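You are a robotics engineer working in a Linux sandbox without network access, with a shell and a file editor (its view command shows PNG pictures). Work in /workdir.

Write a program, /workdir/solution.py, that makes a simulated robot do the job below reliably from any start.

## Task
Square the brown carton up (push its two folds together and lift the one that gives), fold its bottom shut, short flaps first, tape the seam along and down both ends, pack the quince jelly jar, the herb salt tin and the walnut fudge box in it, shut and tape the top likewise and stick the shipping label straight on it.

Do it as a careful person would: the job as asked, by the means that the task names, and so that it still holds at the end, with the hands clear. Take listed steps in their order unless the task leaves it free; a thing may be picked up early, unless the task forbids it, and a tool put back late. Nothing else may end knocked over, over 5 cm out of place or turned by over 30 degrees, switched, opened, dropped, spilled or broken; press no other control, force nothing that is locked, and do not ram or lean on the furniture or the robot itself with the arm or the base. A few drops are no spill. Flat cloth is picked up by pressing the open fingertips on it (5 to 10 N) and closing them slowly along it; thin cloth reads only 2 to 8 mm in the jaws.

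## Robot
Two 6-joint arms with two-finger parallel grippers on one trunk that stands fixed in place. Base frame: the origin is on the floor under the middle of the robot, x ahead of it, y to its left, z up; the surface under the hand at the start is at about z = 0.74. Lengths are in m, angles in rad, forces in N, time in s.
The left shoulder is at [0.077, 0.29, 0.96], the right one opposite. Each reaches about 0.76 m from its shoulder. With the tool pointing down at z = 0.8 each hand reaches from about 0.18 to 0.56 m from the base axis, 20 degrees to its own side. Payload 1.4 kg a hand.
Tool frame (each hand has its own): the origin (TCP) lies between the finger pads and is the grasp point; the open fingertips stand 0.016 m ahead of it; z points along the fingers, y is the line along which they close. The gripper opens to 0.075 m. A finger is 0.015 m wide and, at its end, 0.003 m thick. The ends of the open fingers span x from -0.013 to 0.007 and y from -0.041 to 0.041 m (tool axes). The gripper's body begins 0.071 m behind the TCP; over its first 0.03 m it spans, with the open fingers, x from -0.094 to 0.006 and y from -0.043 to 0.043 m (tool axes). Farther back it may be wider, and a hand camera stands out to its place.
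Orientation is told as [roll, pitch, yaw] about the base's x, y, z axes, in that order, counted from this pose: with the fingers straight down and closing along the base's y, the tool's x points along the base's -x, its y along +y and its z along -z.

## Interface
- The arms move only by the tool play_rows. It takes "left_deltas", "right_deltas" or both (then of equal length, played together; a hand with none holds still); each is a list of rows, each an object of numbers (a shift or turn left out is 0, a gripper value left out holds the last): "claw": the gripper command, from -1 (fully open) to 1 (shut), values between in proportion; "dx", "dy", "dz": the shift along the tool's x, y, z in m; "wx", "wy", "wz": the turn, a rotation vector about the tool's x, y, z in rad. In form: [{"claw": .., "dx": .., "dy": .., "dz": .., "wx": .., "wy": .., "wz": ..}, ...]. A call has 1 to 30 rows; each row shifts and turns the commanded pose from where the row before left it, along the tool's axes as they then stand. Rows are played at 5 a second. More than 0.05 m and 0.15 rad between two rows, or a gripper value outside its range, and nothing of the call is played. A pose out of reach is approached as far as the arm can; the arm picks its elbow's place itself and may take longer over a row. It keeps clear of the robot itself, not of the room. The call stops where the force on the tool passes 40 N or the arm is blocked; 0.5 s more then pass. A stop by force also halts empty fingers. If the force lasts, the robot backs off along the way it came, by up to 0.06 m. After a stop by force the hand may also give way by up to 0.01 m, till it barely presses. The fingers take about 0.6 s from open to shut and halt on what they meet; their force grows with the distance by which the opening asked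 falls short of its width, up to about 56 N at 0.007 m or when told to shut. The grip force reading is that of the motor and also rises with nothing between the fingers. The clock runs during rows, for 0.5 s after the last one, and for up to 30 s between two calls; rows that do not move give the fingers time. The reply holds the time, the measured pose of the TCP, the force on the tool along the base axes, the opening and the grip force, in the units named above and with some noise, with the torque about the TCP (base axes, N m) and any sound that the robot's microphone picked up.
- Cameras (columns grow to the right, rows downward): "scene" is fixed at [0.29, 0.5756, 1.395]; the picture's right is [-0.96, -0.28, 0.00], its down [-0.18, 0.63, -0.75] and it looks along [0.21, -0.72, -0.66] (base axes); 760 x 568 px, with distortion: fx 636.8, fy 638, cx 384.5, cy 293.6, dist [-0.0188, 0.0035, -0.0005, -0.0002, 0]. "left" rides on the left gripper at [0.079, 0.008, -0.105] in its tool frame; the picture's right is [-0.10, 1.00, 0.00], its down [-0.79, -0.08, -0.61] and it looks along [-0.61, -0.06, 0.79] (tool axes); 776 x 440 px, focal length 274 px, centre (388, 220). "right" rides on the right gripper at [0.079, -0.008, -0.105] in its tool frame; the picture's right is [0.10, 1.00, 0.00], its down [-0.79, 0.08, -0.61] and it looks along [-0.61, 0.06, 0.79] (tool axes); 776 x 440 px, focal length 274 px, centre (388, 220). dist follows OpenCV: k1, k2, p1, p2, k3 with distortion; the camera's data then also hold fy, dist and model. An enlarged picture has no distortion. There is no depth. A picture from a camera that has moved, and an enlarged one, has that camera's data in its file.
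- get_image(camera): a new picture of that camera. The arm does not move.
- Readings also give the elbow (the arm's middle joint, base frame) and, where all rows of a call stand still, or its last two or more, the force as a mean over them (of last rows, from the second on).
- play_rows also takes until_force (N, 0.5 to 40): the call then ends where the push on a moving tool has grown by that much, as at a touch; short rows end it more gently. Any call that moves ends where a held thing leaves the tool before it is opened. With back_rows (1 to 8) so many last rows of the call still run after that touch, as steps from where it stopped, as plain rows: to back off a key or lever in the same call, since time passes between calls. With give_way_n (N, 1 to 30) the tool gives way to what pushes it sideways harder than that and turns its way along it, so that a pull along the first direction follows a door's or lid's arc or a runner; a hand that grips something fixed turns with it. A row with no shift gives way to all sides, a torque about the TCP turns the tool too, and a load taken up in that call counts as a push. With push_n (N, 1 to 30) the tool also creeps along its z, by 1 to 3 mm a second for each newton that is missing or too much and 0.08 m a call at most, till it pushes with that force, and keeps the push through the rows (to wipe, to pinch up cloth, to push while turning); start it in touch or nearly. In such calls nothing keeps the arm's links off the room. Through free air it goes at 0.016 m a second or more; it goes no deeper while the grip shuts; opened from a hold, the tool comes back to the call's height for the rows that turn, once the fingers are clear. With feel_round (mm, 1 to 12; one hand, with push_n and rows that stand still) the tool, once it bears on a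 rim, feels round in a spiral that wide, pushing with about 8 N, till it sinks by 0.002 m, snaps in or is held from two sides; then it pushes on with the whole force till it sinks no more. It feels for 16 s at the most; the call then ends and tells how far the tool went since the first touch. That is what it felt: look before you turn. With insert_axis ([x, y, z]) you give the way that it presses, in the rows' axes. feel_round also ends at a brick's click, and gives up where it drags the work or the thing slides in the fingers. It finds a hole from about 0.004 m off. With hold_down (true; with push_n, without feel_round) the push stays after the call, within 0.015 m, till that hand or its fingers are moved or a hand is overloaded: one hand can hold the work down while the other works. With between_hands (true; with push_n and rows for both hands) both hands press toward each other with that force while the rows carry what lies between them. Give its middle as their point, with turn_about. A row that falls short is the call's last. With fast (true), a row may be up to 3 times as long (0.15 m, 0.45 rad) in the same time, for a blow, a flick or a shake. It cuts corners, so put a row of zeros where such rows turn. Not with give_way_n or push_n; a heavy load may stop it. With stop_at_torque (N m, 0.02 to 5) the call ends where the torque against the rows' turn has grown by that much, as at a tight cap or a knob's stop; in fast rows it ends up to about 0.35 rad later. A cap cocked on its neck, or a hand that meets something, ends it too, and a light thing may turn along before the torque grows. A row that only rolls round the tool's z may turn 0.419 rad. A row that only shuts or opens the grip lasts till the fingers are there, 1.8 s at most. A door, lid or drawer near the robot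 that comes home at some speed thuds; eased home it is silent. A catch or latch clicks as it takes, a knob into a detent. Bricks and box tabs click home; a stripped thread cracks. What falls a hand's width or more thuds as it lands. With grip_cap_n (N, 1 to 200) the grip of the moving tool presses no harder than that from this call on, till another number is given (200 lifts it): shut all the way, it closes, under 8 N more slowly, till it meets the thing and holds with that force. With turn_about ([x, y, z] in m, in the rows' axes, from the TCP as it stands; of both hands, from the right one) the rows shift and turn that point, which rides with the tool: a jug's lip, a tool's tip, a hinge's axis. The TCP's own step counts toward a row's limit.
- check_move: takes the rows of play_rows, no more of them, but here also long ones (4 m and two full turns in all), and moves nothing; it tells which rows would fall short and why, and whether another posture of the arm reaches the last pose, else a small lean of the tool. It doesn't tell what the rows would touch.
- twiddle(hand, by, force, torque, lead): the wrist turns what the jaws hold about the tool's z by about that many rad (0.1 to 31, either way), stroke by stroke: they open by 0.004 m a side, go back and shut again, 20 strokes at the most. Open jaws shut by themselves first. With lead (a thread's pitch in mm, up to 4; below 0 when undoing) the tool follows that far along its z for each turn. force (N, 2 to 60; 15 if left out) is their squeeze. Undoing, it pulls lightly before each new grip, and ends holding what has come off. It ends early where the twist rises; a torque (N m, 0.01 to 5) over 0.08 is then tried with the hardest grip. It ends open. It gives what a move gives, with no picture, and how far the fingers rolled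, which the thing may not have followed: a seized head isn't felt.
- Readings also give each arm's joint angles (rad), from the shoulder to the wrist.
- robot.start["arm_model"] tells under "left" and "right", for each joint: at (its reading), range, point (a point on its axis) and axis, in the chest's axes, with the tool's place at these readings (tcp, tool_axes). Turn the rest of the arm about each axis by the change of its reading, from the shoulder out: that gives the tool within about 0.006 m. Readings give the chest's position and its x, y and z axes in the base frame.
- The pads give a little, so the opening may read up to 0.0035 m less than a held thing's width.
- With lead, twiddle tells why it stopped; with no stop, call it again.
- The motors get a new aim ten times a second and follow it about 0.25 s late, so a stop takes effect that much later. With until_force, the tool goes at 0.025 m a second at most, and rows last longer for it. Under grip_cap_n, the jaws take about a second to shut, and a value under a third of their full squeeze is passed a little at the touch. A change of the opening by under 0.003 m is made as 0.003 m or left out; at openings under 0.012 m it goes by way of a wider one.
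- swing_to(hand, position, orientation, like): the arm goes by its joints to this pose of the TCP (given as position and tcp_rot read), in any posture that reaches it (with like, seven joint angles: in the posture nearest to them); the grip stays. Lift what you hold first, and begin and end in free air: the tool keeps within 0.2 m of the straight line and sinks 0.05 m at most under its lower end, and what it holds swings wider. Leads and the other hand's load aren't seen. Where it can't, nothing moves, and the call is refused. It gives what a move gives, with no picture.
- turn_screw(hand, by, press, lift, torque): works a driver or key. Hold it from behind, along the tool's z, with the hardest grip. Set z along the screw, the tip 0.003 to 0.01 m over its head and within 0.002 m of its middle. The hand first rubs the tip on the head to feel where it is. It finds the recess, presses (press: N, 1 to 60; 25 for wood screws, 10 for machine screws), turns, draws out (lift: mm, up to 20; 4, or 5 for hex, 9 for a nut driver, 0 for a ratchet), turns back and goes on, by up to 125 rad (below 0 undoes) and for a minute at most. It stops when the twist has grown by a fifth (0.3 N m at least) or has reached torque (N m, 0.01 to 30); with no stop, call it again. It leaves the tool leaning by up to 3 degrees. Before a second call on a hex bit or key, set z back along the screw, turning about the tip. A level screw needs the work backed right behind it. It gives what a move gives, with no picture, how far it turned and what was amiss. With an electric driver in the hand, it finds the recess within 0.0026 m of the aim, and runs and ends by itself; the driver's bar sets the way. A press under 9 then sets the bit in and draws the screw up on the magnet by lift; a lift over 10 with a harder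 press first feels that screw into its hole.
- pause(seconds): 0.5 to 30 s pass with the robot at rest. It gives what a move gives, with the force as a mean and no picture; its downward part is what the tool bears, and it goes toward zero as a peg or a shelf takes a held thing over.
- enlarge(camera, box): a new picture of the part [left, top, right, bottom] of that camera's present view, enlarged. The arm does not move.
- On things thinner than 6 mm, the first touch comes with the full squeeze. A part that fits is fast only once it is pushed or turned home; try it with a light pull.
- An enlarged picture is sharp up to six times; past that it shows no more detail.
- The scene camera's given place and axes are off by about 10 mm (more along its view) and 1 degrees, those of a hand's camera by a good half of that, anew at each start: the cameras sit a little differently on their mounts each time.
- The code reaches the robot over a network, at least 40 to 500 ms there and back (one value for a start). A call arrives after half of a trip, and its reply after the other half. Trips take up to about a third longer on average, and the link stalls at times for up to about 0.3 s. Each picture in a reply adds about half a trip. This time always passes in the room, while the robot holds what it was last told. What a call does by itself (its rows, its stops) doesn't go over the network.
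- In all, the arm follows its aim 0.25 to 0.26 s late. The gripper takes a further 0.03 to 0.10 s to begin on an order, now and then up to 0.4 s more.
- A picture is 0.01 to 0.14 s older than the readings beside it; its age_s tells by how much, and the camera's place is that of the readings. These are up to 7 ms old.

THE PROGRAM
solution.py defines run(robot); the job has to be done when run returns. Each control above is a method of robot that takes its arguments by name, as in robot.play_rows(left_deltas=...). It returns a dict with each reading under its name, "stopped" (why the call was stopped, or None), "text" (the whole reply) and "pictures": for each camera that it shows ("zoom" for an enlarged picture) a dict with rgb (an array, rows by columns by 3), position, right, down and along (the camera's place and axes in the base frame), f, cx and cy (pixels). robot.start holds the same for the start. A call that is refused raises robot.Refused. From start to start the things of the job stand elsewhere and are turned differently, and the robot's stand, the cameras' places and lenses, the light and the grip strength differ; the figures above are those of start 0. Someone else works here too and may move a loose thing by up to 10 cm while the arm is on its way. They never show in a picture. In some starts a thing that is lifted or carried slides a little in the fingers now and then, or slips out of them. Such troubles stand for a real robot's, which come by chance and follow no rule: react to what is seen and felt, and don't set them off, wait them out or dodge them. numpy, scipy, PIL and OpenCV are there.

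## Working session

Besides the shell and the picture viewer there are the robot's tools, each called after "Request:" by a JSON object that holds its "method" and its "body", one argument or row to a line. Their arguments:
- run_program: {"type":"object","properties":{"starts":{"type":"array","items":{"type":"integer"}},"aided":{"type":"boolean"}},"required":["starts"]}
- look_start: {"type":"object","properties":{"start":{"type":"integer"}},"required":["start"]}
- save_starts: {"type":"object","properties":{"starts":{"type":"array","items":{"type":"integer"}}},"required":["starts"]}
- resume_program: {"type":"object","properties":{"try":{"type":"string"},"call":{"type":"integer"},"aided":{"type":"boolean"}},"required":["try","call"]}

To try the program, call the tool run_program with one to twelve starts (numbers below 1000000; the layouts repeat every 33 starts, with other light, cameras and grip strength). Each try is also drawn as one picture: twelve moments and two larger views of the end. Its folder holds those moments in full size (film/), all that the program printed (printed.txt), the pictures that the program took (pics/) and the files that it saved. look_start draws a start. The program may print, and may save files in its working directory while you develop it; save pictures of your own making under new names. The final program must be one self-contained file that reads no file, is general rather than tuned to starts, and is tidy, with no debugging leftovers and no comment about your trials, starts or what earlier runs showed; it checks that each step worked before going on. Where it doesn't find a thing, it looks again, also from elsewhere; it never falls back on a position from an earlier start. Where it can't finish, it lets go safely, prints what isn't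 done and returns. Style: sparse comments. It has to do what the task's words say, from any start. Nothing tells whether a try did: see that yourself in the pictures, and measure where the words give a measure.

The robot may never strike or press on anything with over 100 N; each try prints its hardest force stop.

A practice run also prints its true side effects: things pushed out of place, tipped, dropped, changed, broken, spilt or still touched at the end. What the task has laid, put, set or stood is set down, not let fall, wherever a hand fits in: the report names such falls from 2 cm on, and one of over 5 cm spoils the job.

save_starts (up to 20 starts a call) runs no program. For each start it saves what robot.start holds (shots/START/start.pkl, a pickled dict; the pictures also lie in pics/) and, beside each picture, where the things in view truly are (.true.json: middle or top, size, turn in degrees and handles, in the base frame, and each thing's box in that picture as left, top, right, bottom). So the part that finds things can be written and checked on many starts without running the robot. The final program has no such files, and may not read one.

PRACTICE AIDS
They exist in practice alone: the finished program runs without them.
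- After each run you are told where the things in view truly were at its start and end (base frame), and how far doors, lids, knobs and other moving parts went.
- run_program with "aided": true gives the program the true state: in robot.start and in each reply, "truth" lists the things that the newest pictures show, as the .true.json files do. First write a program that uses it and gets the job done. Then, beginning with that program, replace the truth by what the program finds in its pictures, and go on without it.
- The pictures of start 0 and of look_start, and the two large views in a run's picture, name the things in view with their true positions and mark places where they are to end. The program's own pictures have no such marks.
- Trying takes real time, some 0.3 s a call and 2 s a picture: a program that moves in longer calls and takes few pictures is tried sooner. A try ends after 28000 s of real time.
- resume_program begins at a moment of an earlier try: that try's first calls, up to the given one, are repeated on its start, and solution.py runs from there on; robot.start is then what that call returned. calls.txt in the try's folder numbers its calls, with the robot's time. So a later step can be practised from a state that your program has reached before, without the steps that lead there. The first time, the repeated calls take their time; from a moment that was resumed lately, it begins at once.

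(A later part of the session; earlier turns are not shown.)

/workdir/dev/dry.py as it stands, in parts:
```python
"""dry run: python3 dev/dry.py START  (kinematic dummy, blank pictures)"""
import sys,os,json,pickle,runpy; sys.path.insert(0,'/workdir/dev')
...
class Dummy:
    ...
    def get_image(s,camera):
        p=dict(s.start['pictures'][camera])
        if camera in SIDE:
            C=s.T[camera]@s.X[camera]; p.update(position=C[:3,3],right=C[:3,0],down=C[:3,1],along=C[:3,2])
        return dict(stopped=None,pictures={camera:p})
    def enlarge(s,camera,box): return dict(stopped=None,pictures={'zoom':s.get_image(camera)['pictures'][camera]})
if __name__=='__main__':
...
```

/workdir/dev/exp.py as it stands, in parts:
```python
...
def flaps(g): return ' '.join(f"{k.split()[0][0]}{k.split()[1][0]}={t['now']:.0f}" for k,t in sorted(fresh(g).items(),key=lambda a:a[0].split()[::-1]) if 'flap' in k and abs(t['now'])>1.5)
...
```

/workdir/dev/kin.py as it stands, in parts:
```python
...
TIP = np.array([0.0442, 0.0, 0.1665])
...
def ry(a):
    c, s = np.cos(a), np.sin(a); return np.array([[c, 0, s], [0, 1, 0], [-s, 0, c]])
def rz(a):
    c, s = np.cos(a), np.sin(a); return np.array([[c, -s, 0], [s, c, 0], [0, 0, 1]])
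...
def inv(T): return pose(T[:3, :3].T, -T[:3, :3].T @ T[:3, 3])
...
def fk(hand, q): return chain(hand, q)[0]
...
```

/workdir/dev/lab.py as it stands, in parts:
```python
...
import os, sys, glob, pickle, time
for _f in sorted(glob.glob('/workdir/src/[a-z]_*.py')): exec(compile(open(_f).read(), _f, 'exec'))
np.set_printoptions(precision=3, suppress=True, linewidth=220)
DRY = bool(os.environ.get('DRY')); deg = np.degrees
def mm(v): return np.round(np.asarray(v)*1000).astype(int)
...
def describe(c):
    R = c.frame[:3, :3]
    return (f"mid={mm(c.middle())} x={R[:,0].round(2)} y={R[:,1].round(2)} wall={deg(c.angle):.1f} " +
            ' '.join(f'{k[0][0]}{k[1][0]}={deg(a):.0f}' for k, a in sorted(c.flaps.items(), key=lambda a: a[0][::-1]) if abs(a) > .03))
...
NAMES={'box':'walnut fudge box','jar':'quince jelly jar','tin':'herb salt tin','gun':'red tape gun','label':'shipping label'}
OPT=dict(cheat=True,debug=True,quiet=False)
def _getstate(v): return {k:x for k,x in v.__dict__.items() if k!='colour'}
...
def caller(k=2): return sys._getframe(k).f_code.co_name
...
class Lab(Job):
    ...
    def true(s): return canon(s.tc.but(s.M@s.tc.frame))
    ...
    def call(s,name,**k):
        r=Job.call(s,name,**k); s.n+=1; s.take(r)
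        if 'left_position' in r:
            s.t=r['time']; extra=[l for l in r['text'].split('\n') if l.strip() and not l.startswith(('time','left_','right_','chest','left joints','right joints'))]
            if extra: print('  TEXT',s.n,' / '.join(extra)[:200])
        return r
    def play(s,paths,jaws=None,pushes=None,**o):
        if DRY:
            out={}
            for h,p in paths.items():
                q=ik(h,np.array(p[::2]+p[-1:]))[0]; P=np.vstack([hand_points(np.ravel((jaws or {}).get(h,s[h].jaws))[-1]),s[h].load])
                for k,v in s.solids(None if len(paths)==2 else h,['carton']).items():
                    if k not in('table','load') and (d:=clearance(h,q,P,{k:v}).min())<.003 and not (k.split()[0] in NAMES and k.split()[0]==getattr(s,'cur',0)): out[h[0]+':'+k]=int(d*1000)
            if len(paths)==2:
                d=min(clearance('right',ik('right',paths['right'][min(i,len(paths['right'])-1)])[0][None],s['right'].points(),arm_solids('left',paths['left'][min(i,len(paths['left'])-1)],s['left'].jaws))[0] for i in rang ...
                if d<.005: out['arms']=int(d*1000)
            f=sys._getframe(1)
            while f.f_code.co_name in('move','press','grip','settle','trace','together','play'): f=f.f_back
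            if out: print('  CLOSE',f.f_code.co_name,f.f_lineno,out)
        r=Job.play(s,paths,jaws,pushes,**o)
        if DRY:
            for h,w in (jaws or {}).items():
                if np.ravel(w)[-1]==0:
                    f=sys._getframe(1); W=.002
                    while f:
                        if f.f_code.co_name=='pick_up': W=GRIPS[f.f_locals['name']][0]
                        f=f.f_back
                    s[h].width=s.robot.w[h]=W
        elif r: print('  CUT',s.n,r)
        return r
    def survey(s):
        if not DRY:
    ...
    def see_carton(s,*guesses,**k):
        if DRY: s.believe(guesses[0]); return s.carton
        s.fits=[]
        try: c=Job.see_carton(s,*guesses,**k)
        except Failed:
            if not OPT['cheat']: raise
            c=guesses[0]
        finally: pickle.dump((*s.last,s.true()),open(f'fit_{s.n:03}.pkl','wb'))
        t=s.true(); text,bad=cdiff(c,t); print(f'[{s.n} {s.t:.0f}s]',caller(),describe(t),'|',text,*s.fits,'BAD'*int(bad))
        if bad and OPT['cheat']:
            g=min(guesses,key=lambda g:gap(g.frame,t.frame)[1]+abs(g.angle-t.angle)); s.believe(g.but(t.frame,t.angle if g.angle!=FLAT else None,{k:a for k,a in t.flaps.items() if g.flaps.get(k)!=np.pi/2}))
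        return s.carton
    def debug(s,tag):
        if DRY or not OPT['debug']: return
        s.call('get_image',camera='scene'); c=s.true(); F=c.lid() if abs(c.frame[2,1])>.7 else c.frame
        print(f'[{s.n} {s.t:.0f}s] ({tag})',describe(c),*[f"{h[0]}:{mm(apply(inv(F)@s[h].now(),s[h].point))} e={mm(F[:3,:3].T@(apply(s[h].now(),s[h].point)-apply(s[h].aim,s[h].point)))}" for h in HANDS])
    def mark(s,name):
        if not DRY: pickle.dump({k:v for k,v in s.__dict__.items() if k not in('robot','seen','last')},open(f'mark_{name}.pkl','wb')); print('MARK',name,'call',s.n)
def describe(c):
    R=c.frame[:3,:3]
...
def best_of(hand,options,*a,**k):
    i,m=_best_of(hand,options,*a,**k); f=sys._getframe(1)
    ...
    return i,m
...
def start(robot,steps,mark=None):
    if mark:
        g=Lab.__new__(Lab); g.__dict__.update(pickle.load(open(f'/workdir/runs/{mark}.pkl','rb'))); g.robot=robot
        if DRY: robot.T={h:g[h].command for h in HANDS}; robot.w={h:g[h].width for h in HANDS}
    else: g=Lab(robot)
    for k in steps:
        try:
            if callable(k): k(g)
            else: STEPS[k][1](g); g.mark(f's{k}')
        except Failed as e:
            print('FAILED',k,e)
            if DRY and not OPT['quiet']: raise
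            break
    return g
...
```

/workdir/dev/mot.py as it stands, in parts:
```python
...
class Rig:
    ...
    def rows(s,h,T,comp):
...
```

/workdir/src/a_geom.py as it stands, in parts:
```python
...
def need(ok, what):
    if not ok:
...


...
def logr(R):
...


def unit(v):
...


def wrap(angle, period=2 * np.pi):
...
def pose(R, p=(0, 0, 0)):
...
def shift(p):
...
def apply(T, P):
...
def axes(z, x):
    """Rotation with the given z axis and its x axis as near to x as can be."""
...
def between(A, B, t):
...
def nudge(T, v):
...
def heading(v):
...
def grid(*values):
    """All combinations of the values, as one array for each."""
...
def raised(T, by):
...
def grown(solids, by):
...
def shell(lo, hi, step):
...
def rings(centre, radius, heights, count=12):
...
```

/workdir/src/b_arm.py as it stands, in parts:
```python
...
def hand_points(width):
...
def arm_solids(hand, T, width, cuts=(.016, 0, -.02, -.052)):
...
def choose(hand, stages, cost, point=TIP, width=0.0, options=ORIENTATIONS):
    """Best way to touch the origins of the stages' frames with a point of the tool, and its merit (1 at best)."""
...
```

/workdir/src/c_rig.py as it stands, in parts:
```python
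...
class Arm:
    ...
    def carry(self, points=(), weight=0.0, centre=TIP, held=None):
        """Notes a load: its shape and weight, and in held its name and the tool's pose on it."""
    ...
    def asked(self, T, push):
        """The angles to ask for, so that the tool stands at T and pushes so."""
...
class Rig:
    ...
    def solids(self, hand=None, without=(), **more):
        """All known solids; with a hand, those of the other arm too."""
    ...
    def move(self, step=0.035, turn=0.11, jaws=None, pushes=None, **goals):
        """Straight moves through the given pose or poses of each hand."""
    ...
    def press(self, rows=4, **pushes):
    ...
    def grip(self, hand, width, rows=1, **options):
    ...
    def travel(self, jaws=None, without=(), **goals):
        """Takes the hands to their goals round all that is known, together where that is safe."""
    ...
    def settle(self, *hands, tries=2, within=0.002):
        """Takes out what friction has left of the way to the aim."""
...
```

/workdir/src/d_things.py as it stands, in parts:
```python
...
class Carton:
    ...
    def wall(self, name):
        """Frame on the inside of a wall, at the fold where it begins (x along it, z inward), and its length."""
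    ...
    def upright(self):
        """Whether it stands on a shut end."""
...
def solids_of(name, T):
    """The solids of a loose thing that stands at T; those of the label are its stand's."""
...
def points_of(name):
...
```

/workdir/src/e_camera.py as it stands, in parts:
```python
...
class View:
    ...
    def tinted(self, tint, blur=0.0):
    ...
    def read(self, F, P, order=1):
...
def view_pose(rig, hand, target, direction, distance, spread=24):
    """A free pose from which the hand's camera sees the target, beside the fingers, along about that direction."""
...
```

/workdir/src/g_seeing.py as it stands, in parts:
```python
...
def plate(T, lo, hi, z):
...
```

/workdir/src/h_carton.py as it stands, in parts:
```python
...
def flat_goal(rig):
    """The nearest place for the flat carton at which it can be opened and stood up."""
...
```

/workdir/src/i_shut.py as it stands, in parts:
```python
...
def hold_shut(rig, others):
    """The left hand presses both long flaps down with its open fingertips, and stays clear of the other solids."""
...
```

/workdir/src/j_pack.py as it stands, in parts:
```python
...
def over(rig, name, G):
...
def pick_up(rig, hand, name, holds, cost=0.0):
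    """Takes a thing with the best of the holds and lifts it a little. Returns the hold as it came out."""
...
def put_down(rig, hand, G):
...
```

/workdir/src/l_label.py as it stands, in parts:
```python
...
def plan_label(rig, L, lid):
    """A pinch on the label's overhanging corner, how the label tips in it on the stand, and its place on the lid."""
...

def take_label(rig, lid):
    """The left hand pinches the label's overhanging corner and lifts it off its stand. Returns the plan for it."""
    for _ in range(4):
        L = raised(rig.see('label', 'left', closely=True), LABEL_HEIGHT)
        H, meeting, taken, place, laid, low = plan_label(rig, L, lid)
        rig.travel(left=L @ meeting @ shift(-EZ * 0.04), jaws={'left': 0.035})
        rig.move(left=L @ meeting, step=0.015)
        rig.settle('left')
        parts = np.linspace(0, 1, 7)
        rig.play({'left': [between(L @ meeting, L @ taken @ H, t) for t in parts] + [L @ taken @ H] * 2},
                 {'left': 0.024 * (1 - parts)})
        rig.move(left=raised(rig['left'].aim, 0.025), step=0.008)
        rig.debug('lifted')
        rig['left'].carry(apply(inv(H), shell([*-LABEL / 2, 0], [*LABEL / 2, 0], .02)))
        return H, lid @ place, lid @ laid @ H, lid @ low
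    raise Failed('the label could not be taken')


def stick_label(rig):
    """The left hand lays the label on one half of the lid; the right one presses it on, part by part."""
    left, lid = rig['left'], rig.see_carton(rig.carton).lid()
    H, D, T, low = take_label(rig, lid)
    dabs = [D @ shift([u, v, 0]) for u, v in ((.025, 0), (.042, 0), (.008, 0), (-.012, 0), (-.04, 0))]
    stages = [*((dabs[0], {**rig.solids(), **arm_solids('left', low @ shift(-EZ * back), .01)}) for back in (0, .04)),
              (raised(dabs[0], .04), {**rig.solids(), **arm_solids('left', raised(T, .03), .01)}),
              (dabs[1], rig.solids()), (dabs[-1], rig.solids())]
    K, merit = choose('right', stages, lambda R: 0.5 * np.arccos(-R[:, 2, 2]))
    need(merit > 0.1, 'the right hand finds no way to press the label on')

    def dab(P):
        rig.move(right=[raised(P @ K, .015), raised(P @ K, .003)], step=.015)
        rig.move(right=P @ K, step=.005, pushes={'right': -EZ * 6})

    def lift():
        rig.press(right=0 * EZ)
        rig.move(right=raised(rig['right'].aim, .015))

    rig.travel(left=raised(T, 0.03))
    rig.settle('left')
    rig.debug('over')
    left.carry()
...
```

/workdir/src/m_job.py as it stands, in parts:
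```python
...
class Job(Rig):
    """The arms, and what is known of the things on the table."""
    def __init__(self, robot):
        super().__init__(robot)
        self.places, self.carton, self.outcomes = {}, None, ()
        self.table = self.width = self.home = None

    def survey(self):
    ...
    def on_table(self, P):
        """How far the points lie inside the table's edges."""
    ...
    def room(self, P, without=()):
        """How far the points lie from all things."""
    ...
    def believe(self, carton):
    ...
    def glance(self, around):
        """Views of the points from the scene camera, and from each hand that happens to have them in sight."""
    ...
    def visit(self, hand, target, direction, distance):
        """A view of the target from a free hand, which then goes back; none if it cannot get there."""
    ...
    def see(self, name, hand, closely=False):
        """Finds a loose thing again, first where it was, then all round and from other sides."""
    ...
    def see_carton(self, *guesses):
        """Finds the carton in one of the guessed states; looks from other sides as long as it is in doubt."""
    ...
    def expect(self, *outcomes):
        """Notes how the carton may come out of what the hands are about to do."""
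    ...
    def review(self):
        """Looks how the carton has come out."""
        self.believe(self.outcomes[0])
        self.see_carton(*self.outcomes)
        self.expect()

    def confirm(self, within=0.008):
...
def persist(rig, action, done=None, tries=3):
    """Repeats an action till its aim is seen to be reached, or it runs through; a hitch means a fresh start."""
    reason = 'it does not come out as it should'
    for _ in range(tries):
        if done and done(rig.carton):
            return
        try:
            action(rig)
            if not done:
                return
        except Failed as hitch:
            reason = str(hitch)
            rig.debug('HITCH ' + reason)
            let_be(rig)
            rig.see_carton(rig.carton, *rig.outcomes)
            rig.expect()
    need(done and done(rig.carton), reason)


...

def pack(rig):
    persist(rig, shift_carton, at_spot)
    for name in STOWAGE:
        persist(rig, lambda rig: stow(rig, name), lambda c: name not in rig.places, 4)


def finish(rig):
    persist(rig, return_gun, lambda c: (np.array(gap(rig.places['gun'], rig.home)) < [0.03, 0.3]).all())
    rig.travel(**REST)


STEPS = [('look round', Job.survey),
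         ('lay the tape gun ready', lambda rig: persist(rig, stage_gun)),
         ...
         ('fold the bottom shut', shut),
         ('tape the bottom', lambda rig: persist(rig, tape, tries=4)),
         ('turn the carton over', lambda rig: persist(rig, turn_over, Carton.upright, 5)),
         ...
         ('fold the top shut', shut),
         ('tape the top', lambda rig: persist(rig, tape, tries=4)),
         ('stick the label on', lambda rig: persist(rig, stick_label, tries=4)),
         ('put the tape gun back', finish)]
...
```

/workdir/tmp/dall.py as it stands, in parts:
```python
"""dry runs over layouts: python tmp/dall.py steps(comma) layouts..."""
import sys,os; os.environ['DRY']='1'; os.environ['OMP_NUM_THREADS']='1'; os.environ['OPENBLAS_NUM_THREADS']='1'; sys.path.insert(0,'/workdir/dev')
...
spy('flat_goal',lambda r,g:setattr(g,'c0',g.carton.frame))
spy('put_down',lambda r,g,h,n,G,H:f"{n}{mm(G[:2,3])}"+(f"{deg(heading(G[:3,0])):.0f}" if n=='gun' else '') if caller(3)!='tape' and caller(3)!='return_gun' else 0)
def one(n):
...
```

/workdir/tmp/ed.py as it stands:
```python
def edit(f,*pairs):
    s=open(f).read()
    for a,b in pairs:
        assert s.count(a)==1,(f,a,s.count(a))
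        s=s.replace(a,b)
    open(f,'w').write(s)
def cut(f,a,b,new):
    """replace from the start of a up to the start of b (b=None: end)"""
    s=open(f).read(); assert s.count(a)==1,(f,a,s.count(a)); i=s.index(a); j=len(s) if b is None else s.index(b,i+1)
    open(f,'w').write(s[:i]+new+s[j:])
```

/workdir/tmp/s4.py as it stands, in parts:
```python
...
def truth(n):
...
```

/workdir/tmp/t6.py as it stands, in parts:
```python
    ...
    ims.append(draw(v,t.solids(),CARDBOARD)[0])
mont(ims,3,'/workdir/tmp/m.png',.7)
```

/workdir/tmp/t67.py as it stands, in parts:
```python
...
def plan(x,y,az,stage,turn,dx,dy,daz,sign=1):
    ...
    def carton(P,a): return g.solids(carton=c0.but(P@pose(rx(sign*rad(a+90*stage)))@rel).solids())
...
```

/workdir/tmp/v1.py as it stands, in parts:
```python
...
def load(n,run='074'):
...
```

```bash
cd /workdir && cat > src/k_tape.py <<'E'
# ---------------------------------------------------------------- taping

# The roller's way: mm along the seam, mm over the lid, the handle's rise in degrees, N along, N up, and rows.
FAR_HALF = np.array([
    (-150, -58, 82, 0, 0, 0), (-135, -58, 84, 0, 0, 3), (-120.5, -58, 84, 1.5, 0, 4), (-120.5, -58, 84, 5.5, .5, 5),
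    (-120.5, -40, 84, 5.5, .8, 3), (-120.5, -24, 84, 5.5, .8, 3), (-120.5, -8, 84, 5.5, .8, 3),
    (-120.5, -8, 84, 1.5, .5, 3), (-118.5, 6, 84, 1.5, .3, 2), (-110, 9, 83, 1.5, -.5, 2), (-110, 8.4, 82, 2.7, -5, 3),
    (-110, 9, 82, 1, -.5, 3), (-97, 13, 80, 1, 0, 3), (-97, 12, 80, .5, -6, 3), (-60, 12, 68, .5, -6, 5)])
NEAR_HALF = np.array([
    FAR_HALF[-1], (0, 12, 56, .5, -6, 6), (50, 12, 48, .5, -6, 5), (98, 12, 43, .5, -6, 5), (100, 12, 42, .5, -2, 2),
    (110, 8.4, 42, 0, -1.5, 2), (110, 8.4, 42, -1.8, -5, 3), (111, 9, 41, 0, -1, 3), (121.5, 3, 39, 0, -.3, 2),
    (120.5, -9, 36, -1, -.3, 2), (120.5, -9, 36, -5.5, -.5, 4), (120.5, -26, 31, -5.5, -.8, 3),
    (120.5, -42, 30, -5.5, -.8, 3), (120.5, -56, 30, -5.5, -.8, 3)])
CUTS = np.array([NEAR_HALF[-1], *((120.5, -56, rise, -4.5, -.3, 3) for rise in range(38, 69, 6))])
BACKHAND = pose(ry(-rad(20)) @ axes(-EZ, EX), [-.045, -.017, .008]) @ shift(-TIP)
FOREHANDS = pose(ry(-rad(np.arange(10, 36, 6.0))) @ axes(-EZ, -EX), [-.06, -.017, .012]) @ shift(-TIP)


def gun_at(along, up, rise):
    """The gun's frame in the lid's."""
    R = ry(-rad(rise)) @ np.array([[-1.0, 0, 0], [0, 0, 1], [0, 1, 0]])
    return pose(R, np.array([along, 0, up]) / 1000) @ shift(-ROLLER)


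def backhand_merit(rig, G):
    return best_of('right', BACKHAND[None], over(rig, 'gun', G), hand_points(.055))[1]


def stage_gun(rig):
    """Lays the tape gun aside, turned so that the right hand can take it as it has to for taping."""
    G, points = rig.places['gun'], points_of('gun')
    x, y, yaw = grid(np.arange(.3, .53, .02), np.arange(-.74, -.5, .02), rad(np.arange(0, 61, 10)))
    spots = pose(rz(yaw), np.c_[x, y, 0 * x + TABLE])
    P = apply(spots, points[::2])
    busy = rings(SPOT[False], .2, [TABLE])
    if rig.carton.angle == FLAT:
        busy = np.vstack([busy, apply(flat_goal(rig), [[.3, -.1, 0], [.3, 0, 0], [.26, .12, 0]])])
    away = np.linalg.norm(P[:, :, None, :2] - busy[:, :2], axis=3).min((1, 2))
    cost = 8 * np.maximum(0, 0.1 - away) + np.hypot(x - .37, y + .66)
    cost += 99 * ((rig.on_table(apply(spots, [.03, 0, 0])) < 0.05) | (rig.room(P, ['gun']).min(1) < 0.02))
    best = (-9, None, None)
    for k in np.argsort(cost)[:150]:
        if 1 - cost[k] > best[0] and (merit := backhand_merit(rig, spots[k])) > 0.3:
            stages = over(rig, 'gun', spots[k]) + over(rig, 'gun', G)
            j, other = best_of('right', FOREHANDS, stages, hand_points(.055), room=.012)
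            best = max(best, (min(merit, other) - cost[k], spots[k], j), key=lambda plan: plan[0])
    need(best[0] > -1, 'there is no room for the tape gun')
    pick_up(rig, 'right', 'gun', FOREHANDS, 0.1 * np.abs(np.arange(len(FOREHANDS)) - best[2]))
    if rig.home is None:
        rig.home = rig.places['gun']
    put_down(rig, 'right', best[1])


def return_gun(rig):
    stages = over(rig, 'gun', rig.home)
    merits = [best_of('right', H[None], stages, hand_points(.055), room=.012)[1] for H in FOREHANDS]
    pick_up(rig, 'right', 'gun', FOREHANDS, -np.array(merits))
    put_down(rig, 'right', rig.home)


def gun_sweep(rig, lid, H, legs, asked=False):
    """The right arm and the gun as solids at each leg, where they stand or where they are asked to."""
    sweep = []
    for *place, along, up, _ in legs:
        T = lid @ gun_at(*place) @ H
        if asked:
            T = fk('right', rig['right'].asked(T, lid[:3, :3] @ [along, 0, up]))
        sweep.append({**arm_solids('right', T, GRIPS['gun'][0]), **solids_of('gun', T @ inv(H))})
    return sweep


def roll_on(rig, lid, H, legs):
    """Goes from the first leg to the last, and lets the arm catch up after each."""
    for start, (*place, along, up, rows) in zip(legs, legs[1:]):
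        path = [lid @ gun_at(*point) @ H for point in np.linspace(start[:3], place, int(rows) + 1)[1:]]
        rig.play({'right': path}, pushes={'right': lid[:3, :3] @ [along, 0, up]})
        rig.debug_roller(lid, H, place, along, up)


def cut_tape(rig, lid, H):
    """Tips the gun till the blade is heard to cut, and draws it off the wall."""
    before = rig.snaps
    for legs in zip(CUTS, CUTS[1:]):
        roll_on(rig, lid, H, legs)
        if rig.snaps > before:
            break
    along, up, rise = legs[1][:3]
    roll_on(rig, lid, H, [legs[1], (along, up, rise, 0, 0, 3), (along + 25, up, rise, 0, 0, 4)])


def hold_aside(rig, lid, H):
    """The left hand leaves the seam and holds the carton by the far edge of its lid."""
    arm, P = rig['left'], lid @ shift([.06, -.06, 0])
    late = NEAR_HALF[[2, 6, 11, 13]]
    stages = [(P, {**rig.solids(), **solids}) for solids in gun_sweep(rig, lid, H, [NEAR_HALF[0], *late])]
    stages += [(P, grown(solids, 0.02), -EZ * 15) for solids in gun_sweep(rig, lid, H, [*late, CUTS[5]], True)]
    hold, merit = choose('left', stages, lambda R: 0.4 * np.arccos(-R[:, 2, 2]))
    need(merit > 0.1, 'the left hand finds no way to hold the carton')
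    rig.press(left=0 * EZ)
    rig.move(left=raised(arm.aim, 0.025))
    arm.point = TIP
    rig.travel(left=raised(P @ hold, 0.025), jaws={'left': 0})
    rig.move(left=P @ hold, step=0.01, pushes={'left': -EZ * 3})
    rig.press(left=-EZ * 15)


def tape_cover(views, F, lengths):
    """How much of a stretch along the frame's x is seen to be redder than the card beside it; nan if out of sight."""
    along, across = np.meshgrid(lengths, (-.055, .055, -.008, .008))
    P, rises = apply(F, np.stack([along, across, 0 * along], -1)), []
    for view in views:
        if unit(view.eye - F[:3, 3]) @ F[:3, 2] > 0.3:
            red = view.read(view.tinted((1, 0, 0), 1), P)
            rises.append(red[2:] - np.fmin(*red[:2]))
    rises = np.ma.median(np.ma.masked_invalid(np.reshape(rises, (-1, 2, len(lengths)))), 0) if rises else None
    return np.nan if rises is None or rises.count() < 0.7 * rises.size else (rises > 0.12).mean()


def taped(rig):
    """Whether tape is seen all along the seam and down both ends."""
    lid = rig.see_carton(rig.carton).lid()
    views = rig.glance(rig.carton.points())
    for hand, way, lengths in (('right', 0, np.arange(-.1, .101, .01)), ('right', -1, np.arange(-.01, .0151, .005)),
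                               ('left', 1, np.arange(-.015, .0101, .005))):
        F = lid @ pose(ry(way * np.pi / 2), [way * (LONG / 2 + CARD), 0, -.025 * abs(way)])
        for aside in (0, .5, -.5):
            if np.isnan(tape_cover(views, F, lengths)):
                views += rig.visit(hand, F[:3, 3], aside * F[:3, 1] - F[:3, 2] - 0.7 * EZ, 0.26)
        rig.debug_tape(views, F, lengths)
        if tape_cover(views, F, lengths) < 0.8:
            return False
    return True


def tape(rig):
    """Shuts the long flaps and runs one strip up the far wall, along the seam and down the near wall."""
    if backhand_merit(rig, rig.places['gun']) < 0.15:
        stage_gun(rig)
    lid = hold_shut(rig, gun_sweep(rig, rig.carton.lid(), BACKHAND, FAR_HALF[[1, 6, 9, -1]])).lid()
    H = pick_up(rig, 'right', 'gun', BACKHAND[None])
    rig['right'].point = apply(inv(H), ROLLER)
    rig.travel(right=lid @ gun_at(*FAR_HALF[0, :3]) @ H)
    rig.settle('right')
    rig.press(left=-EZ * 17)
    rig.mark('ready%d' % rig.carton.upright())
    lay_strip(rig, lid, H)


def lay_strip(rig, lid, H):
    before = rig.snaps
    roll_on(rig, lid, H, FAR_HALF)
    hold_aside(rig, lid, H)
    roll_on(rig, lid, H, NEAR_HALF)
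    whole = rig.snaps == before
    cut_tape(rig, lid, H)
    rig.press(left=0 * EZ)
    rig.move(left=raised(rig['left'].aim, 0.03))
    rig.travel(left=REST['left'])
    put_down(rig, 'right', rig.places['gun'])
    need(taped(rig) and whole, 'the tape does not run all the way')
E
python - <<'E'
import sys; sys.path.insert(0,'/workdir/tmp')
from ed import *
import os; os.chdir('/workdir')
cut('src/l_label.py','def take_label(',None,'''def take_label(rig, lid):
    """The left hand pinches the label's overhanging corner and lifts it off its stand. Returns the plan for it."""
    L = raised(rig.see('label', 'left', closely=True), LABEL_HEIGHT)
    H, meeting, taken, place, laid, low = plan_label(rig, L, lid)
    rig.travel(left=L @ meeting @ shift(-EZ * 0.04), jaws={'left': 0.035})
    rig.move(left=L @ meeting, step=0.015)
    rig.settle('left')
    parts = np.linspace(0, 1, 7)
    rig.play({'left': [between(L @ meeting, L @ taken @ H, t) for t in parts] + [L @ taken @ H] * 2},
             {'left': 0.024 * (1 - parts)})
    rig.move(left=raised(rig['left'].aim, 0.025), step=0.008)
    rig['left'].carry(apply(inv(H), shell([*-LABEL / 2, 0], [*LABEL / 2, 0], .02)))
    return H, lid @ place, lid @ laid @ H, lid @ low


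def see_label(rig, L, loose):
    """How the label lies off the pose L, as a motion in the level plane, and how much of its outline is there."""
    def motion(x):
        return shift(L[:3, 3] + [*x[:2], 0]) @ pose(rz(x[2])) @ shift(-L[:3, 3])

    def model(x):
        return [([plate(nudge(motion(x) @ L, [0, 0, *x[3:], 0]), -LABEL / 2, LABEL / 2, 0)], LIGHT)]

    views = rig.glance(apply(L, shell([-.09] * 3, [.09] * 3, 1)))
    for aside in (.5, 0, None):
        x, share, errors = fit(views, model, np.zeros(6), [.01, .01, .2, *np.array([.005, .15, .15]) * loose],
                               (.02, .012, .008, .004, .003))
        rig.debug_label(views, L, x, share, errors)
        if aside is None or (share > 0.6 and errors[:2].max() < 0.003):
            return motion(x), share
        views += rig.visit('right', L[:3, 3], [.3, aside, -1], 0.28)


def stick_label(rig):
    """The left hand lays the label on one half of the lid; the right one presses it on, part by part."""
    left, lid = rig['left'], rig.see_carton(rig.carton).lid()
    H, D, T, low = take_label(rig, lid)
    rig.travel(left=raised(T, 0.03))
    rig.settle('left')
    left.carry()
    off, share = see_label(rig, left.now() @ inv(H), 1)
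    need(share > 0.3, 'the label is not in the fingers')
    back = rig.see_carton(rig.carton).lid() @ inv(lid)
    D, T, low = back @ D, back @ inv(off) @ T, back @ inv(off) @ low
    dabs = [D @ shift([u, v, 0]) for u, v in ((.025, 0), (.042, 0), (.008, 0), (-.012, 0), (-.04, 0))]
    stages = [*((dabs[0], {**rig.solids(), **arm_solids('left', low @ shift(-EZ * back), .01)}) for back in (0, .04)),
              (raised(dabs[0], .04), {**rig.solids(), **arm_solids('left', raised(T, .03), .01)}),
              (dabs[1], rig.solids()), (dabs[-1], rig.solids())]
    K, merit = choose('right', stages, lambda R: 0.5 * np.arccos(-R[:, 2, 2]))
    need(merit > 0.1, 'the right hand finds no way to press the label on')

    def dab(P):
        rig.move(right=[raised(P @ K, .015), raised(P @ K, .003)], step=.015)
        rig.move(right=P @ K, step=.005, pushes={'right': -EZ * 6})

    def lift():
        rig.press(right=0 * EZ)
        rig.move(right=raised(rig['right'].aim, .015))

    rig.move(left=raised(T, 0.02))
    rig.settle('left')
    rig.move(left=[T, low], step=.008)
    rig.travel(right=raised(dabs[0] @ K, .04), jaws={'right': 0})
    dab(dabs[0])
    rig.grip('left', .008, 3)
    rig.move(left=raised(low, .002) @ shift(-EZ * .04), step=.008)
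    rig.travel(left=REST['left'])
    for P in dabs[1:]:
        lift()
        dab(P)
    lift()
    rig.travel(right=REST['right'])
    rig.label = D


def check_label(rig):
    off, share = see_label(rig, rig.label, 0.02)
    need(share > 0.3, 'the label is not on the lid')
    need(abs(heading(off[:3, 0])) < rad(10), 'the label is on askew')
''')
edit('src/m_job.py',
("        self.table = self.width = self.home = None\n","        self.table = self.width = self.home = self.label = None\n"),
("    for _ in range(tries):\n        if done and done(rig.carton):\n            return\n        try:\n","    for _ in range(tries):\n        if done and done(rig.carton):\n            return\n        try:\n            rig.expect()\n"),
("            rig.see_carton(rig.carton, *rig.outcomes)\n            rig.expect()\n","            rig.see_carton(rig.carton, *rig.outcomes)\n"),
("        self.see_carton(*self.outcomes)\n        self.expect()\n","        self.see_carton(*self.outcomes)\n"),
("('tape the bottom', lambda rig: persist(rig, tape, tries=4))","('tape the bottom', seal)"),
("('tape the top', lambda rig: persist(rig, tape, tries=4))","('tape the top', seal)"),
("('stick the label on', lambda rig: persist(rig, stick_label, tries=4))","('stick the label on', label)"),
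("def pack(rig):",'''def seal(rig):
    try:
        persist(rig, tape)
    except Failed:
        if not (min(rig.carton.flaps.get(flap, 0) for flap in (FRONT, BACK)) > rad(85) and taped(rig)):
            raise


def pack(rig):'''),
("def finish(rig):",'''def label(rig):
    persist(rig, stick_label)
    check_label(rig)


def finish(rig):'''))
edit('dev/lab.py',
("        r=Job.play(s,paths,jaws,pushes,**o)\n","        Job.play(s,paths,jaws,pushes,**o)\n"),
("        elif r: print('  CUT',s.n,r)\n        return r\n",""),
("'trace',",""),
("        if 'left_position' in r:\n            s.t=r['time'];","        if any('out of reach' in k for k in r): print('  SHORT',s.n,caller(4),caller(5),[k for k in r if 'out of reach' in k][0][:150])\n        if 'left_position' in r:\n            s.r=r; s.t=r['time'];"),
("k not in('robot','seen','last')","k not in('robot','seen','last','r')"),
("        if DRY or not OPT['debug']: return\n","        if tag.startswith('HITCH'): print(f'[{s.n} {s.t:.0f}s]',tag); assert not DRY,tag\n        if DRY or not OPT['debug']: return\n"),
("        if DRY: s.believe(guesses[0]); return s.carton\n","        if DRY: s.believe(guesses[0]); return s.carton\n        who=caller(3) if caller() in('review','confirm') else caller(); who+='?'*(caller()=='confirm')\n"),
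("print(f'[{s.n} {s.t:.0f}s]',caller(),describe(t)","print(f'[{s.n} {s.t:.0f}s]',who,describe(t)"),
("    def mark(s,name):",'''    def debug_roller(s,lid,H,place,along,up):
        if DRY or not OPT['roller']: return
        R=s['right']; G=R.now()@inv(H); r=s.r; t=''
        if OPT['roller']>1:
            s.truth.pop(NAMES['gun'],None); s.call('get_image',camera='scene'); g=s.truth.get(NAMES['gun'])
            if g:
                L=s.true().lid(); c,h=apply(s.M,g['centre']),apply(s.M,g['handles'][0]); Q=Rotation.align_vectors([h-c,G[:3,2]],[[-.094,-.017,0],EZ],[np.inf,1])[0].as_matrix()
                t=f"true {mm(apply(inv(L),c+Q@(ROLLER-[0,0,.029])))} slip {deg(logr(G[:3,:3].T@Q)).round(0)} tilt {g['tilt']} lid {mm((inv(lid)@L)[:3,3])}"
        print(f"   {s.n} {np.array([*place,along,up])} at {mm(apply(inv(lid)@G,ROLLER))} w {R.width*1000:.1f} F {(lid[:3,:3].T@r['right_force']).round(0)}",t)
    def debug_tape(s,views,F,lengths):
        print('  tape',''.join(v.camera[0] for v in views),tape_cover(views,F,lengths)); pickle.dump((views,F,lengths,s.true()),open(f'tape_{s.n:03}_{len(lengths)}_{lengths[0]*1000:.0f}.pkl','wb'))
    def debug_label(s,views,L,x,share,errors):
        t=s.truth.get(NAMES['label']); print('  label',''.join(v.camera[0] for v in views),(x*[1000,1000,57,1000,57,57]).round(1),f'{share:.2f}',(errors[:3]*[1000,1000,57]).round(1),'true',mm(apply(s.M,t['centre'])-L[:3,3]),deg(wrap(rad(t['yaw']+90)+heading(s.M[:3,0])-heading(L[:3,0]),np.pi)).round(1),t['tilt'])
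        pickle.dump((views,L),open(f'label_{s.n:03}.pkl','wb'))
    def mark(s,name):'''),
("OPT=dict(cheat=True,debug=True,quiet=False)","OPT=dict(cheat=True,debug=True,quiet=False,roller=1)"),
("if DRY:\n    _now=","if DRY:\n    taped=lambda rig: [rig.travel(**{h:view_pose(rig,h,apply(rig.carton.lid(),[w*.1085,0,-.025]),-w*rig.carton.lid()[:3,0]-.7*EZ,.26)}) or rig.travel(**{h:b}) for h,w,b in (('right',-1,rig['right'].aim),('left',1,rig['left'].aim))]\n    see_label=lambda rig,L,loose:(np.eye(4),1)\n    _now="),
("    for k in steps:\n        try:","    for k in steps:\n        try:\n            g.expect()"),
("            print('FAILED',k,e)\n","            print('FAILED',k,e)\n"))
edit('dev/dry.py',("return dict(stopped=None,pictures={camera:p})","return dict(stopped=None,text='',pictures={camera:p})"),("return dict(stopped=None,pictures={'zoom'","return dict(stopped=None,text='',pictures={'zoom'"))
edit('tmp/dall.py',("lambda r,g,h,n,G,H:f\"{n}{mm(G[:2,3])}\"+(f\"{deg(heading(G[:3,0])):.0f}\" if n=='gun' else '') if caller(3)!='tape' and","lambda r,g,h,G:f\"{g.cur}{mm(G[:2,3])}\"+(f\"{deg(heading(G[:3,0])):.0f}\" if g.cur=='gun' else '') if caller(3)!='lay_strip' and"))
E
cat tmp/dry.sh; cat solution.py; bash tmp/dry.sh 3 40
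```

```text
#!/bin/bash
cd /workdir; timeout 550 python3 dev/dry.py ${1:-3} 2>&1 | cut -c1-${3:-250} | tail -${2:-60}
import sys; sys.path.insert(0,'/workdir/dev')
from lab import *
def run(robot): start(robot,range(11))
Traceback (most recent call last):
  File "/workdir/dev/dry.py", line 38, in <module>
    d=Dummy(int(sys.argv[1])); runpy.run_path('/workdir/solution.py')['run'](d); print('dry ok',d.t)
                               ~~~~~~~~~~~~~~~~~~~~~~~~~~~~~~~~~~~~~~~~~~~~~^^^
  File "/workdir/solution.py", line 3, in run
    def run(robot): start(robot,range(11))
                    ~~~~~^^^^^^^^^^^^^^^^^
  File "/workdir/dev/lab.py", line 168, in start
    else: STEPS[k][1](g); g.mark(f's{k}')
          ~~~~~~~~~~~^^^
  File "/workdir/src/m_job.py", line 16, in survey
    flat = calibrate(self, views, angles)
  File "/workdir/src/f_survey.py", line 80, in calibrate
    i, j, u, v = matches(views)
                 ~~~~~~~^^^^^^^
  File "/workdir/src/f_survey.py", line 58, in matches
    mask = cv2.erode(view.free.astype(np.uint8), np.ones((13, 13)))
                     ^^^^^^^^^
AttributeError: 'NoneType' object has no attribute 'free'
```

```bash
cd /workdir && sed -i "s/('look round', Job.survey)/('look round', lambda rig: rig.survey())/" src/m_job.py && bash tmp/dry.sh 3 40 && bash tmp/dry.sh 29 12
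```

```text
  low l square the carton: m=0.32 z=[ 0.38 -0.67 -0.64]
  low l fold a short flap: m=0.21 z=[ 0.08 -0.47 -0.88]
  low r fold a short flap: m=0.31 z=[ 0.34  0.57 -0.75]
  low l fold a short flap: m=0.21 z=[ 0.08 -0.47 -0.88]
  low r fold a short flap: m=0.31 z=[ 0.34  0.57 -0.75]
  low l bend a long flap: m=0.41 z=[ 0.67 -0.67 -0.31]
  low l bend a long flap: m=0.58 z=[ 0.67 -0.67 -0.31]
  low r take the gun: m=0.52 z=[ 0.3   0.17 -0.94]
  low r fold a short flap: m=0.56 z=[ 0.22  0.36 -0.91]
  low r fold a short flap: m=0.56 z=[ 0.22  0.36 -0.91]
  low l bend a long flap: m=0.39 z=[ 0.7  -0.7  -0.17]
  low l bend a long flap: m=0.26 z=[ 0.67 -0.67 -0.31]
  low r take the gun: m=0.52 z=[ 0.3   0.17 -0.94]
dry ok 717.0999999999988
    else: STEPS[k][1](g); g.mark(f's{k}')
          ~~~~~~~~~~~^^^
  File "/workdir/src/m_job.py", line 205, in pack
    persist(rig, lambda rig: stow(rig, name), lambda c: name not in rig.places, 4)
    ~~~~~~~^^^^^^^^^^^^^^^^^^^^^^^^^^^^^^^^^^^^^^^^^^^^^^^^^^^^^^^^^^^^^^^^^^^^^^^
  File "/workdir/src/m_job.py", line 152, in persist
    rig.debug('HITCH ' + reason)
    ~~~~~~~~~^^^^^^^^^^^^^^^^^^^
  File "/workdir/dev/lab.py", line 128, in debug
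    if tag.startswith('HITCH'): print(f'[{s.n} {s.t:.0f}s]',tag); assert not DRY,tag
                                                                         ^^^^^^^
AssertionError: HITCH there is no room for the box
```

```bash
cd /workdir && cat > solution.py <<'E'
import sys; sys.path.insert(0,'/workdir/dev')
from lab import *
OPT.update(roller=2)
def run(robot): start(robot,range(11))
E
SKIP="low l square,low l fold,low r fold,low l bend,gun[ 360 -660]30,low r take the gun" timeout 570 python tmp/dall.py "range(11)" | cut -c1-250
```

```text
0 (15s,714s): gun[ 380 -660]30; box[310 -20]; jar[390   0]; tin[390   0]
1 (15s,717s): box[310 -20]; jar[310 -20]; tin[310 -20]
2 (15s,722s): box[310 -20]; jar[310 -20]; tin[310 -20]
3 (16s,717s): box[310 -40]; jar[310 -20]; tin[310 -20]
4 (18s,767s): gun[ 360 -700]0; jar[550 100]; box[370 180]; slide[12  1]-10; box[370   0]; jar[370 -20]; tin[370 -20]
5 (43s,756s): gun[ 400 -660]10; jar[430 260]; slide[23  7]-20; box[310 -20]; jar[410  20]; tin[410  20]
6 (14s,731s): gun[ 360 -640]30; jar[430 320]; box[350   0]; jar[350 -20]; tin[350 -20]
7 (16s,746s): jar[390 260]; slide[ 0 30]0; CLOSE open_up 150 {'l:slab': 2}; box[310 -20]; jar[310 -20]; tin[310 -20]
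8 (14s,730s): gun[ 360 -620]40; jar[370 340]; box[330 -20]; jar[310 -20]; tin[310 -20]
9 (15s,715s): box[370   0]; jar[350 -20]; tin[350 -20]
10 (35s,723s): jar[330 220]; slide[63 31]10; jar[310 -20]; tin[310 -20]
11 (51s,752s): jar[330 260]; slide[48 37]-20; low l take the box: m=0.20; CLOSE pick_up 26 {'l:jar ': 2}; box[310 -20]; jar[310 -20]; tin[310 -20]
12 (16s,691s): jar[330 -20]; tin[330 -20]
13 (16s,714s): box[310 -20]; jar[310 -20]; tin[310 -20]
14 (15s,738s): jar[410 260]; box[330 -20]; jar[310 -20]; tin[310 -20]
15 (16s,759s): box[370 180]; jar[550 240]; box[330 -20]; jar[310 -20]; tin[310 -20]
16 (7s,317s): [155 317s] HITCH there is no room for the box; EXC ^^^^^^^^^^^^^^; File "/workdir/src/m_job.py", line 152, in persist; rig.debug('HITCH ' + reason); ~~~~~~~~~^^^^^^^^^^^^^^^^^^^; File "/workdir/dev/lab.py", line 128, in debug; if tag.st
17 (21s,755s): gun[ 360 -660]10; jar[550 220]; slide[12  2]-10; box[370   0]; jar[350 -20]; tin[350 -20]
18 (42s,746s): jar[330 180]; slide[37 30]-10; box[310 -20]; jar[310 -20]; tin[310 -20]
19 (16s,719s): box[350   0]; jar[330 -20]; tin[330 -20]
20 (13s,715s): box[310 -20]; jar[310 -20]; tin[310 -20]
21 (17s,739s): gun[ 360 -640]30; jar[410 200]; box[330 -20]; jar[310 -20]; tin[310 -20]
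22 (39s,765s): box[390 220]; jar[550 220]; slide[-14  35]-10; box[390  20]; jar[370 -20]; tin[370 -20]
23 (16s,744s): jar[510 260]; box[310 -20]; jar[370 -20]; tin[370 -20]
24 (1s,0s): [0 0s] HITCH the right hand finds no way to take the gun; EXC   File "/workdir/src/m_job.py", line 152, in persist; rig.debug('HITCH ' + reason); ~~~~~~~~~^^^^^^^^^^^^^^^^^^^; File "/workdir/dev/lab.py", line 128, in debug; if tag.startsw
25 (18s,749s): jar[530 260]; slide[ 0 30]0; box[350   0]; jar[350 -20]; tin[350 -20]
26 (17s,744s): jar[530 300]; box[310 -20]; jar[310 -20]; tin[310 -20]
27 (14s,716s): gun[ 360 -640]30; box[370   0]; jar[350 -20]; tin[350 -20]
28 (17s,752s): gun[ 380 -660]30; jar[550 220]; slide[12  3]-10; box[310 -20]; jar[390   0]; tin[390   0]
29 (9s,318s): [155 318s] HITCH there is no room for the box; EXC ^^^^^^^^^^^^^^; File "/workdir/src/m_job.py", line 152, in persist; rig.debug('HITCH ' + reason); ~~~~~~~~~^^^^^^^^^^^^^^^^^^^; File "/workdir/dev/lab.py", line 128, in debug; if tag.st
30 (24s,746s): jar[410 280]; slide[37  2]-10; box[330 -20]; jar[330 -20]; tin[330 -20]
31 (19s,708s): box[350 -40]; jar[350 -20]; tin[350 -20]
32 (14s,734s): gun[ 380 -660]30; box[390  80]; box[390  60]; jar[390   0]; tin[390   0]
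```

```bash
cd /workdir && python - <<'E'
import sys,os; os.environ['DRY']='1'; sys.path.insert(0,'/workdir/dev')
from lab import *
L=pickle.load(open('dev/layouts.pkl','rb'))
for n in range(33):
    l=L[n]; f=lambda T:f"{mm(T[:2,3])}{deg(heading(T[:3,0])):.0f}"
    s=pickle.load(open(f'shots/{n}/start.pkl','rb'))['pictures']['scene']['position']
    print(n,*[f"{k[0]}{f(l[k])}" for k in ('carton','gun','box','jar','tin','label')],'T',f(l['table'][0]),'cam',np.round(s,2))
E
```

```text
0 c[514 -99]-78 g[ 503 -435]12 b[373 190]99 j[470  96]-117 t[494 234]-77 l[607 147]11 T [ 339 -770]0 cam [0.29 0.58 1.4 ]
1 c[445 -71]-110 g[ 386 -400]1 b[278 198]121 j[416 130]-100 t[387 230]-81 l[533 115]19 T [ 230 -739]0 cam [ 0.24 -0.68  1.36]
2 c[ 441 -183]-95 g[ 550 -515]16 b[365  72]-101 j[452  32]-88 t[469 134]-97 l[550  42]8 T [ 245 -855]0 cam [-0.08 -0.88  1.68]
3 c[ 445 -167]-90 g[ 464 -540]0 b[317  93]64 j[446  10]-90 t[446 110]-90 l[559  50]0 T [ 255 -839]0 cam [ 0.2  -0.77  1.42]
4 c[ 491 -227]-78 g[ 452 -558]-2 b[325 -50]148 j[430 -26]-83 t[452  89]-75 l[554 -35]2 T [ 316 -898]0 cam [0.35 0.41 1.5 ]
5 c[ 521 -193]-63 g[ 552 -523]23 b[391 123]-75 j[480  84]-100 t[509 181]-92 l[624 106]-12 T [ 364 -858]0 cam [0.16 0.72 1.94]
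6 c[522 -22]-118 g[ 499 -386]0 b[386 179]-61 j[498 165]-102 t[504 246]-82 l[625 173]-14 T [ 299 -686]0 cam [ 0.05 -0.8   1.64]
7 c[ 436 -164]-112 g[ 451 -540]-1 b[309 150]83 j[376  45]-97 t[426 150]-55 l[548  61]-16 T [ 219 -831]0 cam [ 0.22 -0.7   1.52]
8 c[474   5]-108 g[ 462 -364]0 b[327 229]-44 j[434 180]-99 t[456 279]-94 l[598 188]17 T [ 262 -664]0 cam [0.06 0.59 1.32]
9 c[ 469 -104]-73 g[ 448 -431]-2 b[339 169]48 j[448 170]-86 t[439 277]-107 l[557 213]-37 T [ 300 -773]0 cam [ 0.12 -0.66  1.39]
10 c[ 390 -141]-98 g[ 379 -465]0 b[298 104]-179 j[410  42]-102 t[431 174]-73 l[543 110]-20 T [ 190 -813]0 cam [ 0.17 -0.76  1.46]
11 c[ 408 -154]-63 g[ 445 -483]-1 b[269 144]-151 j[406  98]-67 t[418 211]-56 l[539 139]-2 T [ 251 -819]0 cam [0.38 0.65 1.58]
12 c[ 474 -157]-88 g[ 435 -510]-3 b[342  68]-76 j[440  65]-84 t[459 162]-97 l[566  74]-14 T [ 287 -829]0 cam [ 0.18 -0.72  1.38]
13 c[ 440 -147]-117 g[ 465 -524]9 b[323 119]-41 j[431  80]-86 t[446 167]-89 l[547  43]9 T [ 217 -812]0 cam [-0.06 -0.83  1.68]
14 c[438 -75]-79 g[ 456 -439]-15 b[341 183]-23 j[455  98]-113 t[482 192]-78 l[593 167]-9 T [ 262 -746]0 cam [0.22 0.65 1.58]
15 c[ 488 -129]-116 g[ 466 -494]0 b[406  82]-73 j[504  52]-75 t[504 151]-79 l[616  69]-8 T [ 266 -794]0 cam [-0.02  0.61  1.98]
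16 c[ 504 -198]-99 g[ 503 -570]0 b[325  97]109 j[449  20]-95 t[415 137]-98 l[553  39]-19 T [ 303 -870]0 cam [0.09 0.44 1.64]
17 c[ 475 -179]-75 g[ 504 -549]0 b[319 128]90 j[468  86]-88 t[442 177]-105 l[570  93]9 T [ 304 -849]0 cam [0.12 0.41 1.68]
18 c[ 413 -213]-83 g[ 427 -513]-1 b[293  52]30 j[396  10]-90 t[423 139]-85 l[496  36]-21 T [ 232 -885]0 cam [ 0.1  -1.06  1.69]
19 c[467 -61]-87 g[ 520 -380]-2 b[331 201]-79 j[458 126]-108 t[437 228]-90 l[564 147]9 T [ 281 -733]0 cam [ 0.31 -0.58  1.48]
20 c[427 -97]-85 g[ 486 -477]4 b[337 160]11 j[446 132]-101 t[439 212]-90 l[553 185]-28 T [ 243 -769]0 cam [-0.05 -0.86  1.65]
21 c[419 -21]-63 g[ 456 -350]11 b[327 249]-121 j[451 168]-97 t[447 286]-112 l[565 207]3 T [ 262 -686]0 cam [ 0.04 -0.96  1.49]
22 c[ 478 -128]-61 g[ 536 -450]5 b[384  78]113 j[492  51]-103 t[483 140]-105 l[612  91]-29 T [ 323 -791]0 cam [ 0.42 -0.77  1.42]
23 c[ 543 -111]-108 g[ 552 -487]-1 b[432 134]-95 j[519  63]-106 t[540 164]-62 l[681 127]-32 T [ 331 -780]0 cam [0.34 0.7  1.57]
24 c[ 422 -152]-168 g[ 295 -372]-51 b[570 179]-122 j[589  59]-100 t[676 151]-144 l[685 -24]-66 T [-128 -529]-43 cam [0.61 0.65 1.5 ]
25 c[446 -51]-60 g[ 525 -452]7 b[332 191]-96 j[437 116]-108 t[440 205]-112 l[598 132]37 T [ 292 -714]0 cam [ 0.19 -0.77  1.35]
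26 c[454 -63]-114 g[ 435 -429]0 b[342 216]-138 j[457 129]-104 t[475 209]-91 l[574 174]-13 T [ 235 -729]0 cam [0.12 0.49 1.66]
27 c[496 -17]-90 g[ 524 -386]1 b[399 229]-113 j[496 160]-90 t[496 260]-90 l[609 200]0 T [ 306 -689]0 cam [ 0.15 -0.61  1.38]
28 c[ 502 -115]-70 g[ 458 -500]3 b[369 151]-92 j[441  62]-93 t[459 178]-104 l[566  78]10 T [ 337 -783]0 cam [0.28 0.6  1.6 ]
29 c[ 485 -181]-96 g[ 527 -527]5 b[318 101]-73 j[428  45]-84 t[423 160]-108 l[546 116]2 T [ 287 -853]0 cam [0.41 0.64 1.57]
30 c[ 446 -157]-74 g[ 543 -461]18 b[394 142]68 j[497 137]-99 t[508 229]-63 l[630 141]-21 T [ 276 -827]0 cam [ 0.3  -0.78  1.39]
31 c[ 505 -193]-108 g[ 443 -567]5 b[344  11]-157 j[453  38]-82 t[451 116]-97 l[560  26]-8 T [ 293 -862]0 cam [0.15 0.54 1.58]
32 c[ 522 -169]-85 g[ 502 -483]3 b[362  15]91 j[526  30]-80 t[513 106]-95 l[646  14]-14 T [ 338 -841]0 cam [0.34 0.6  1.61]
```

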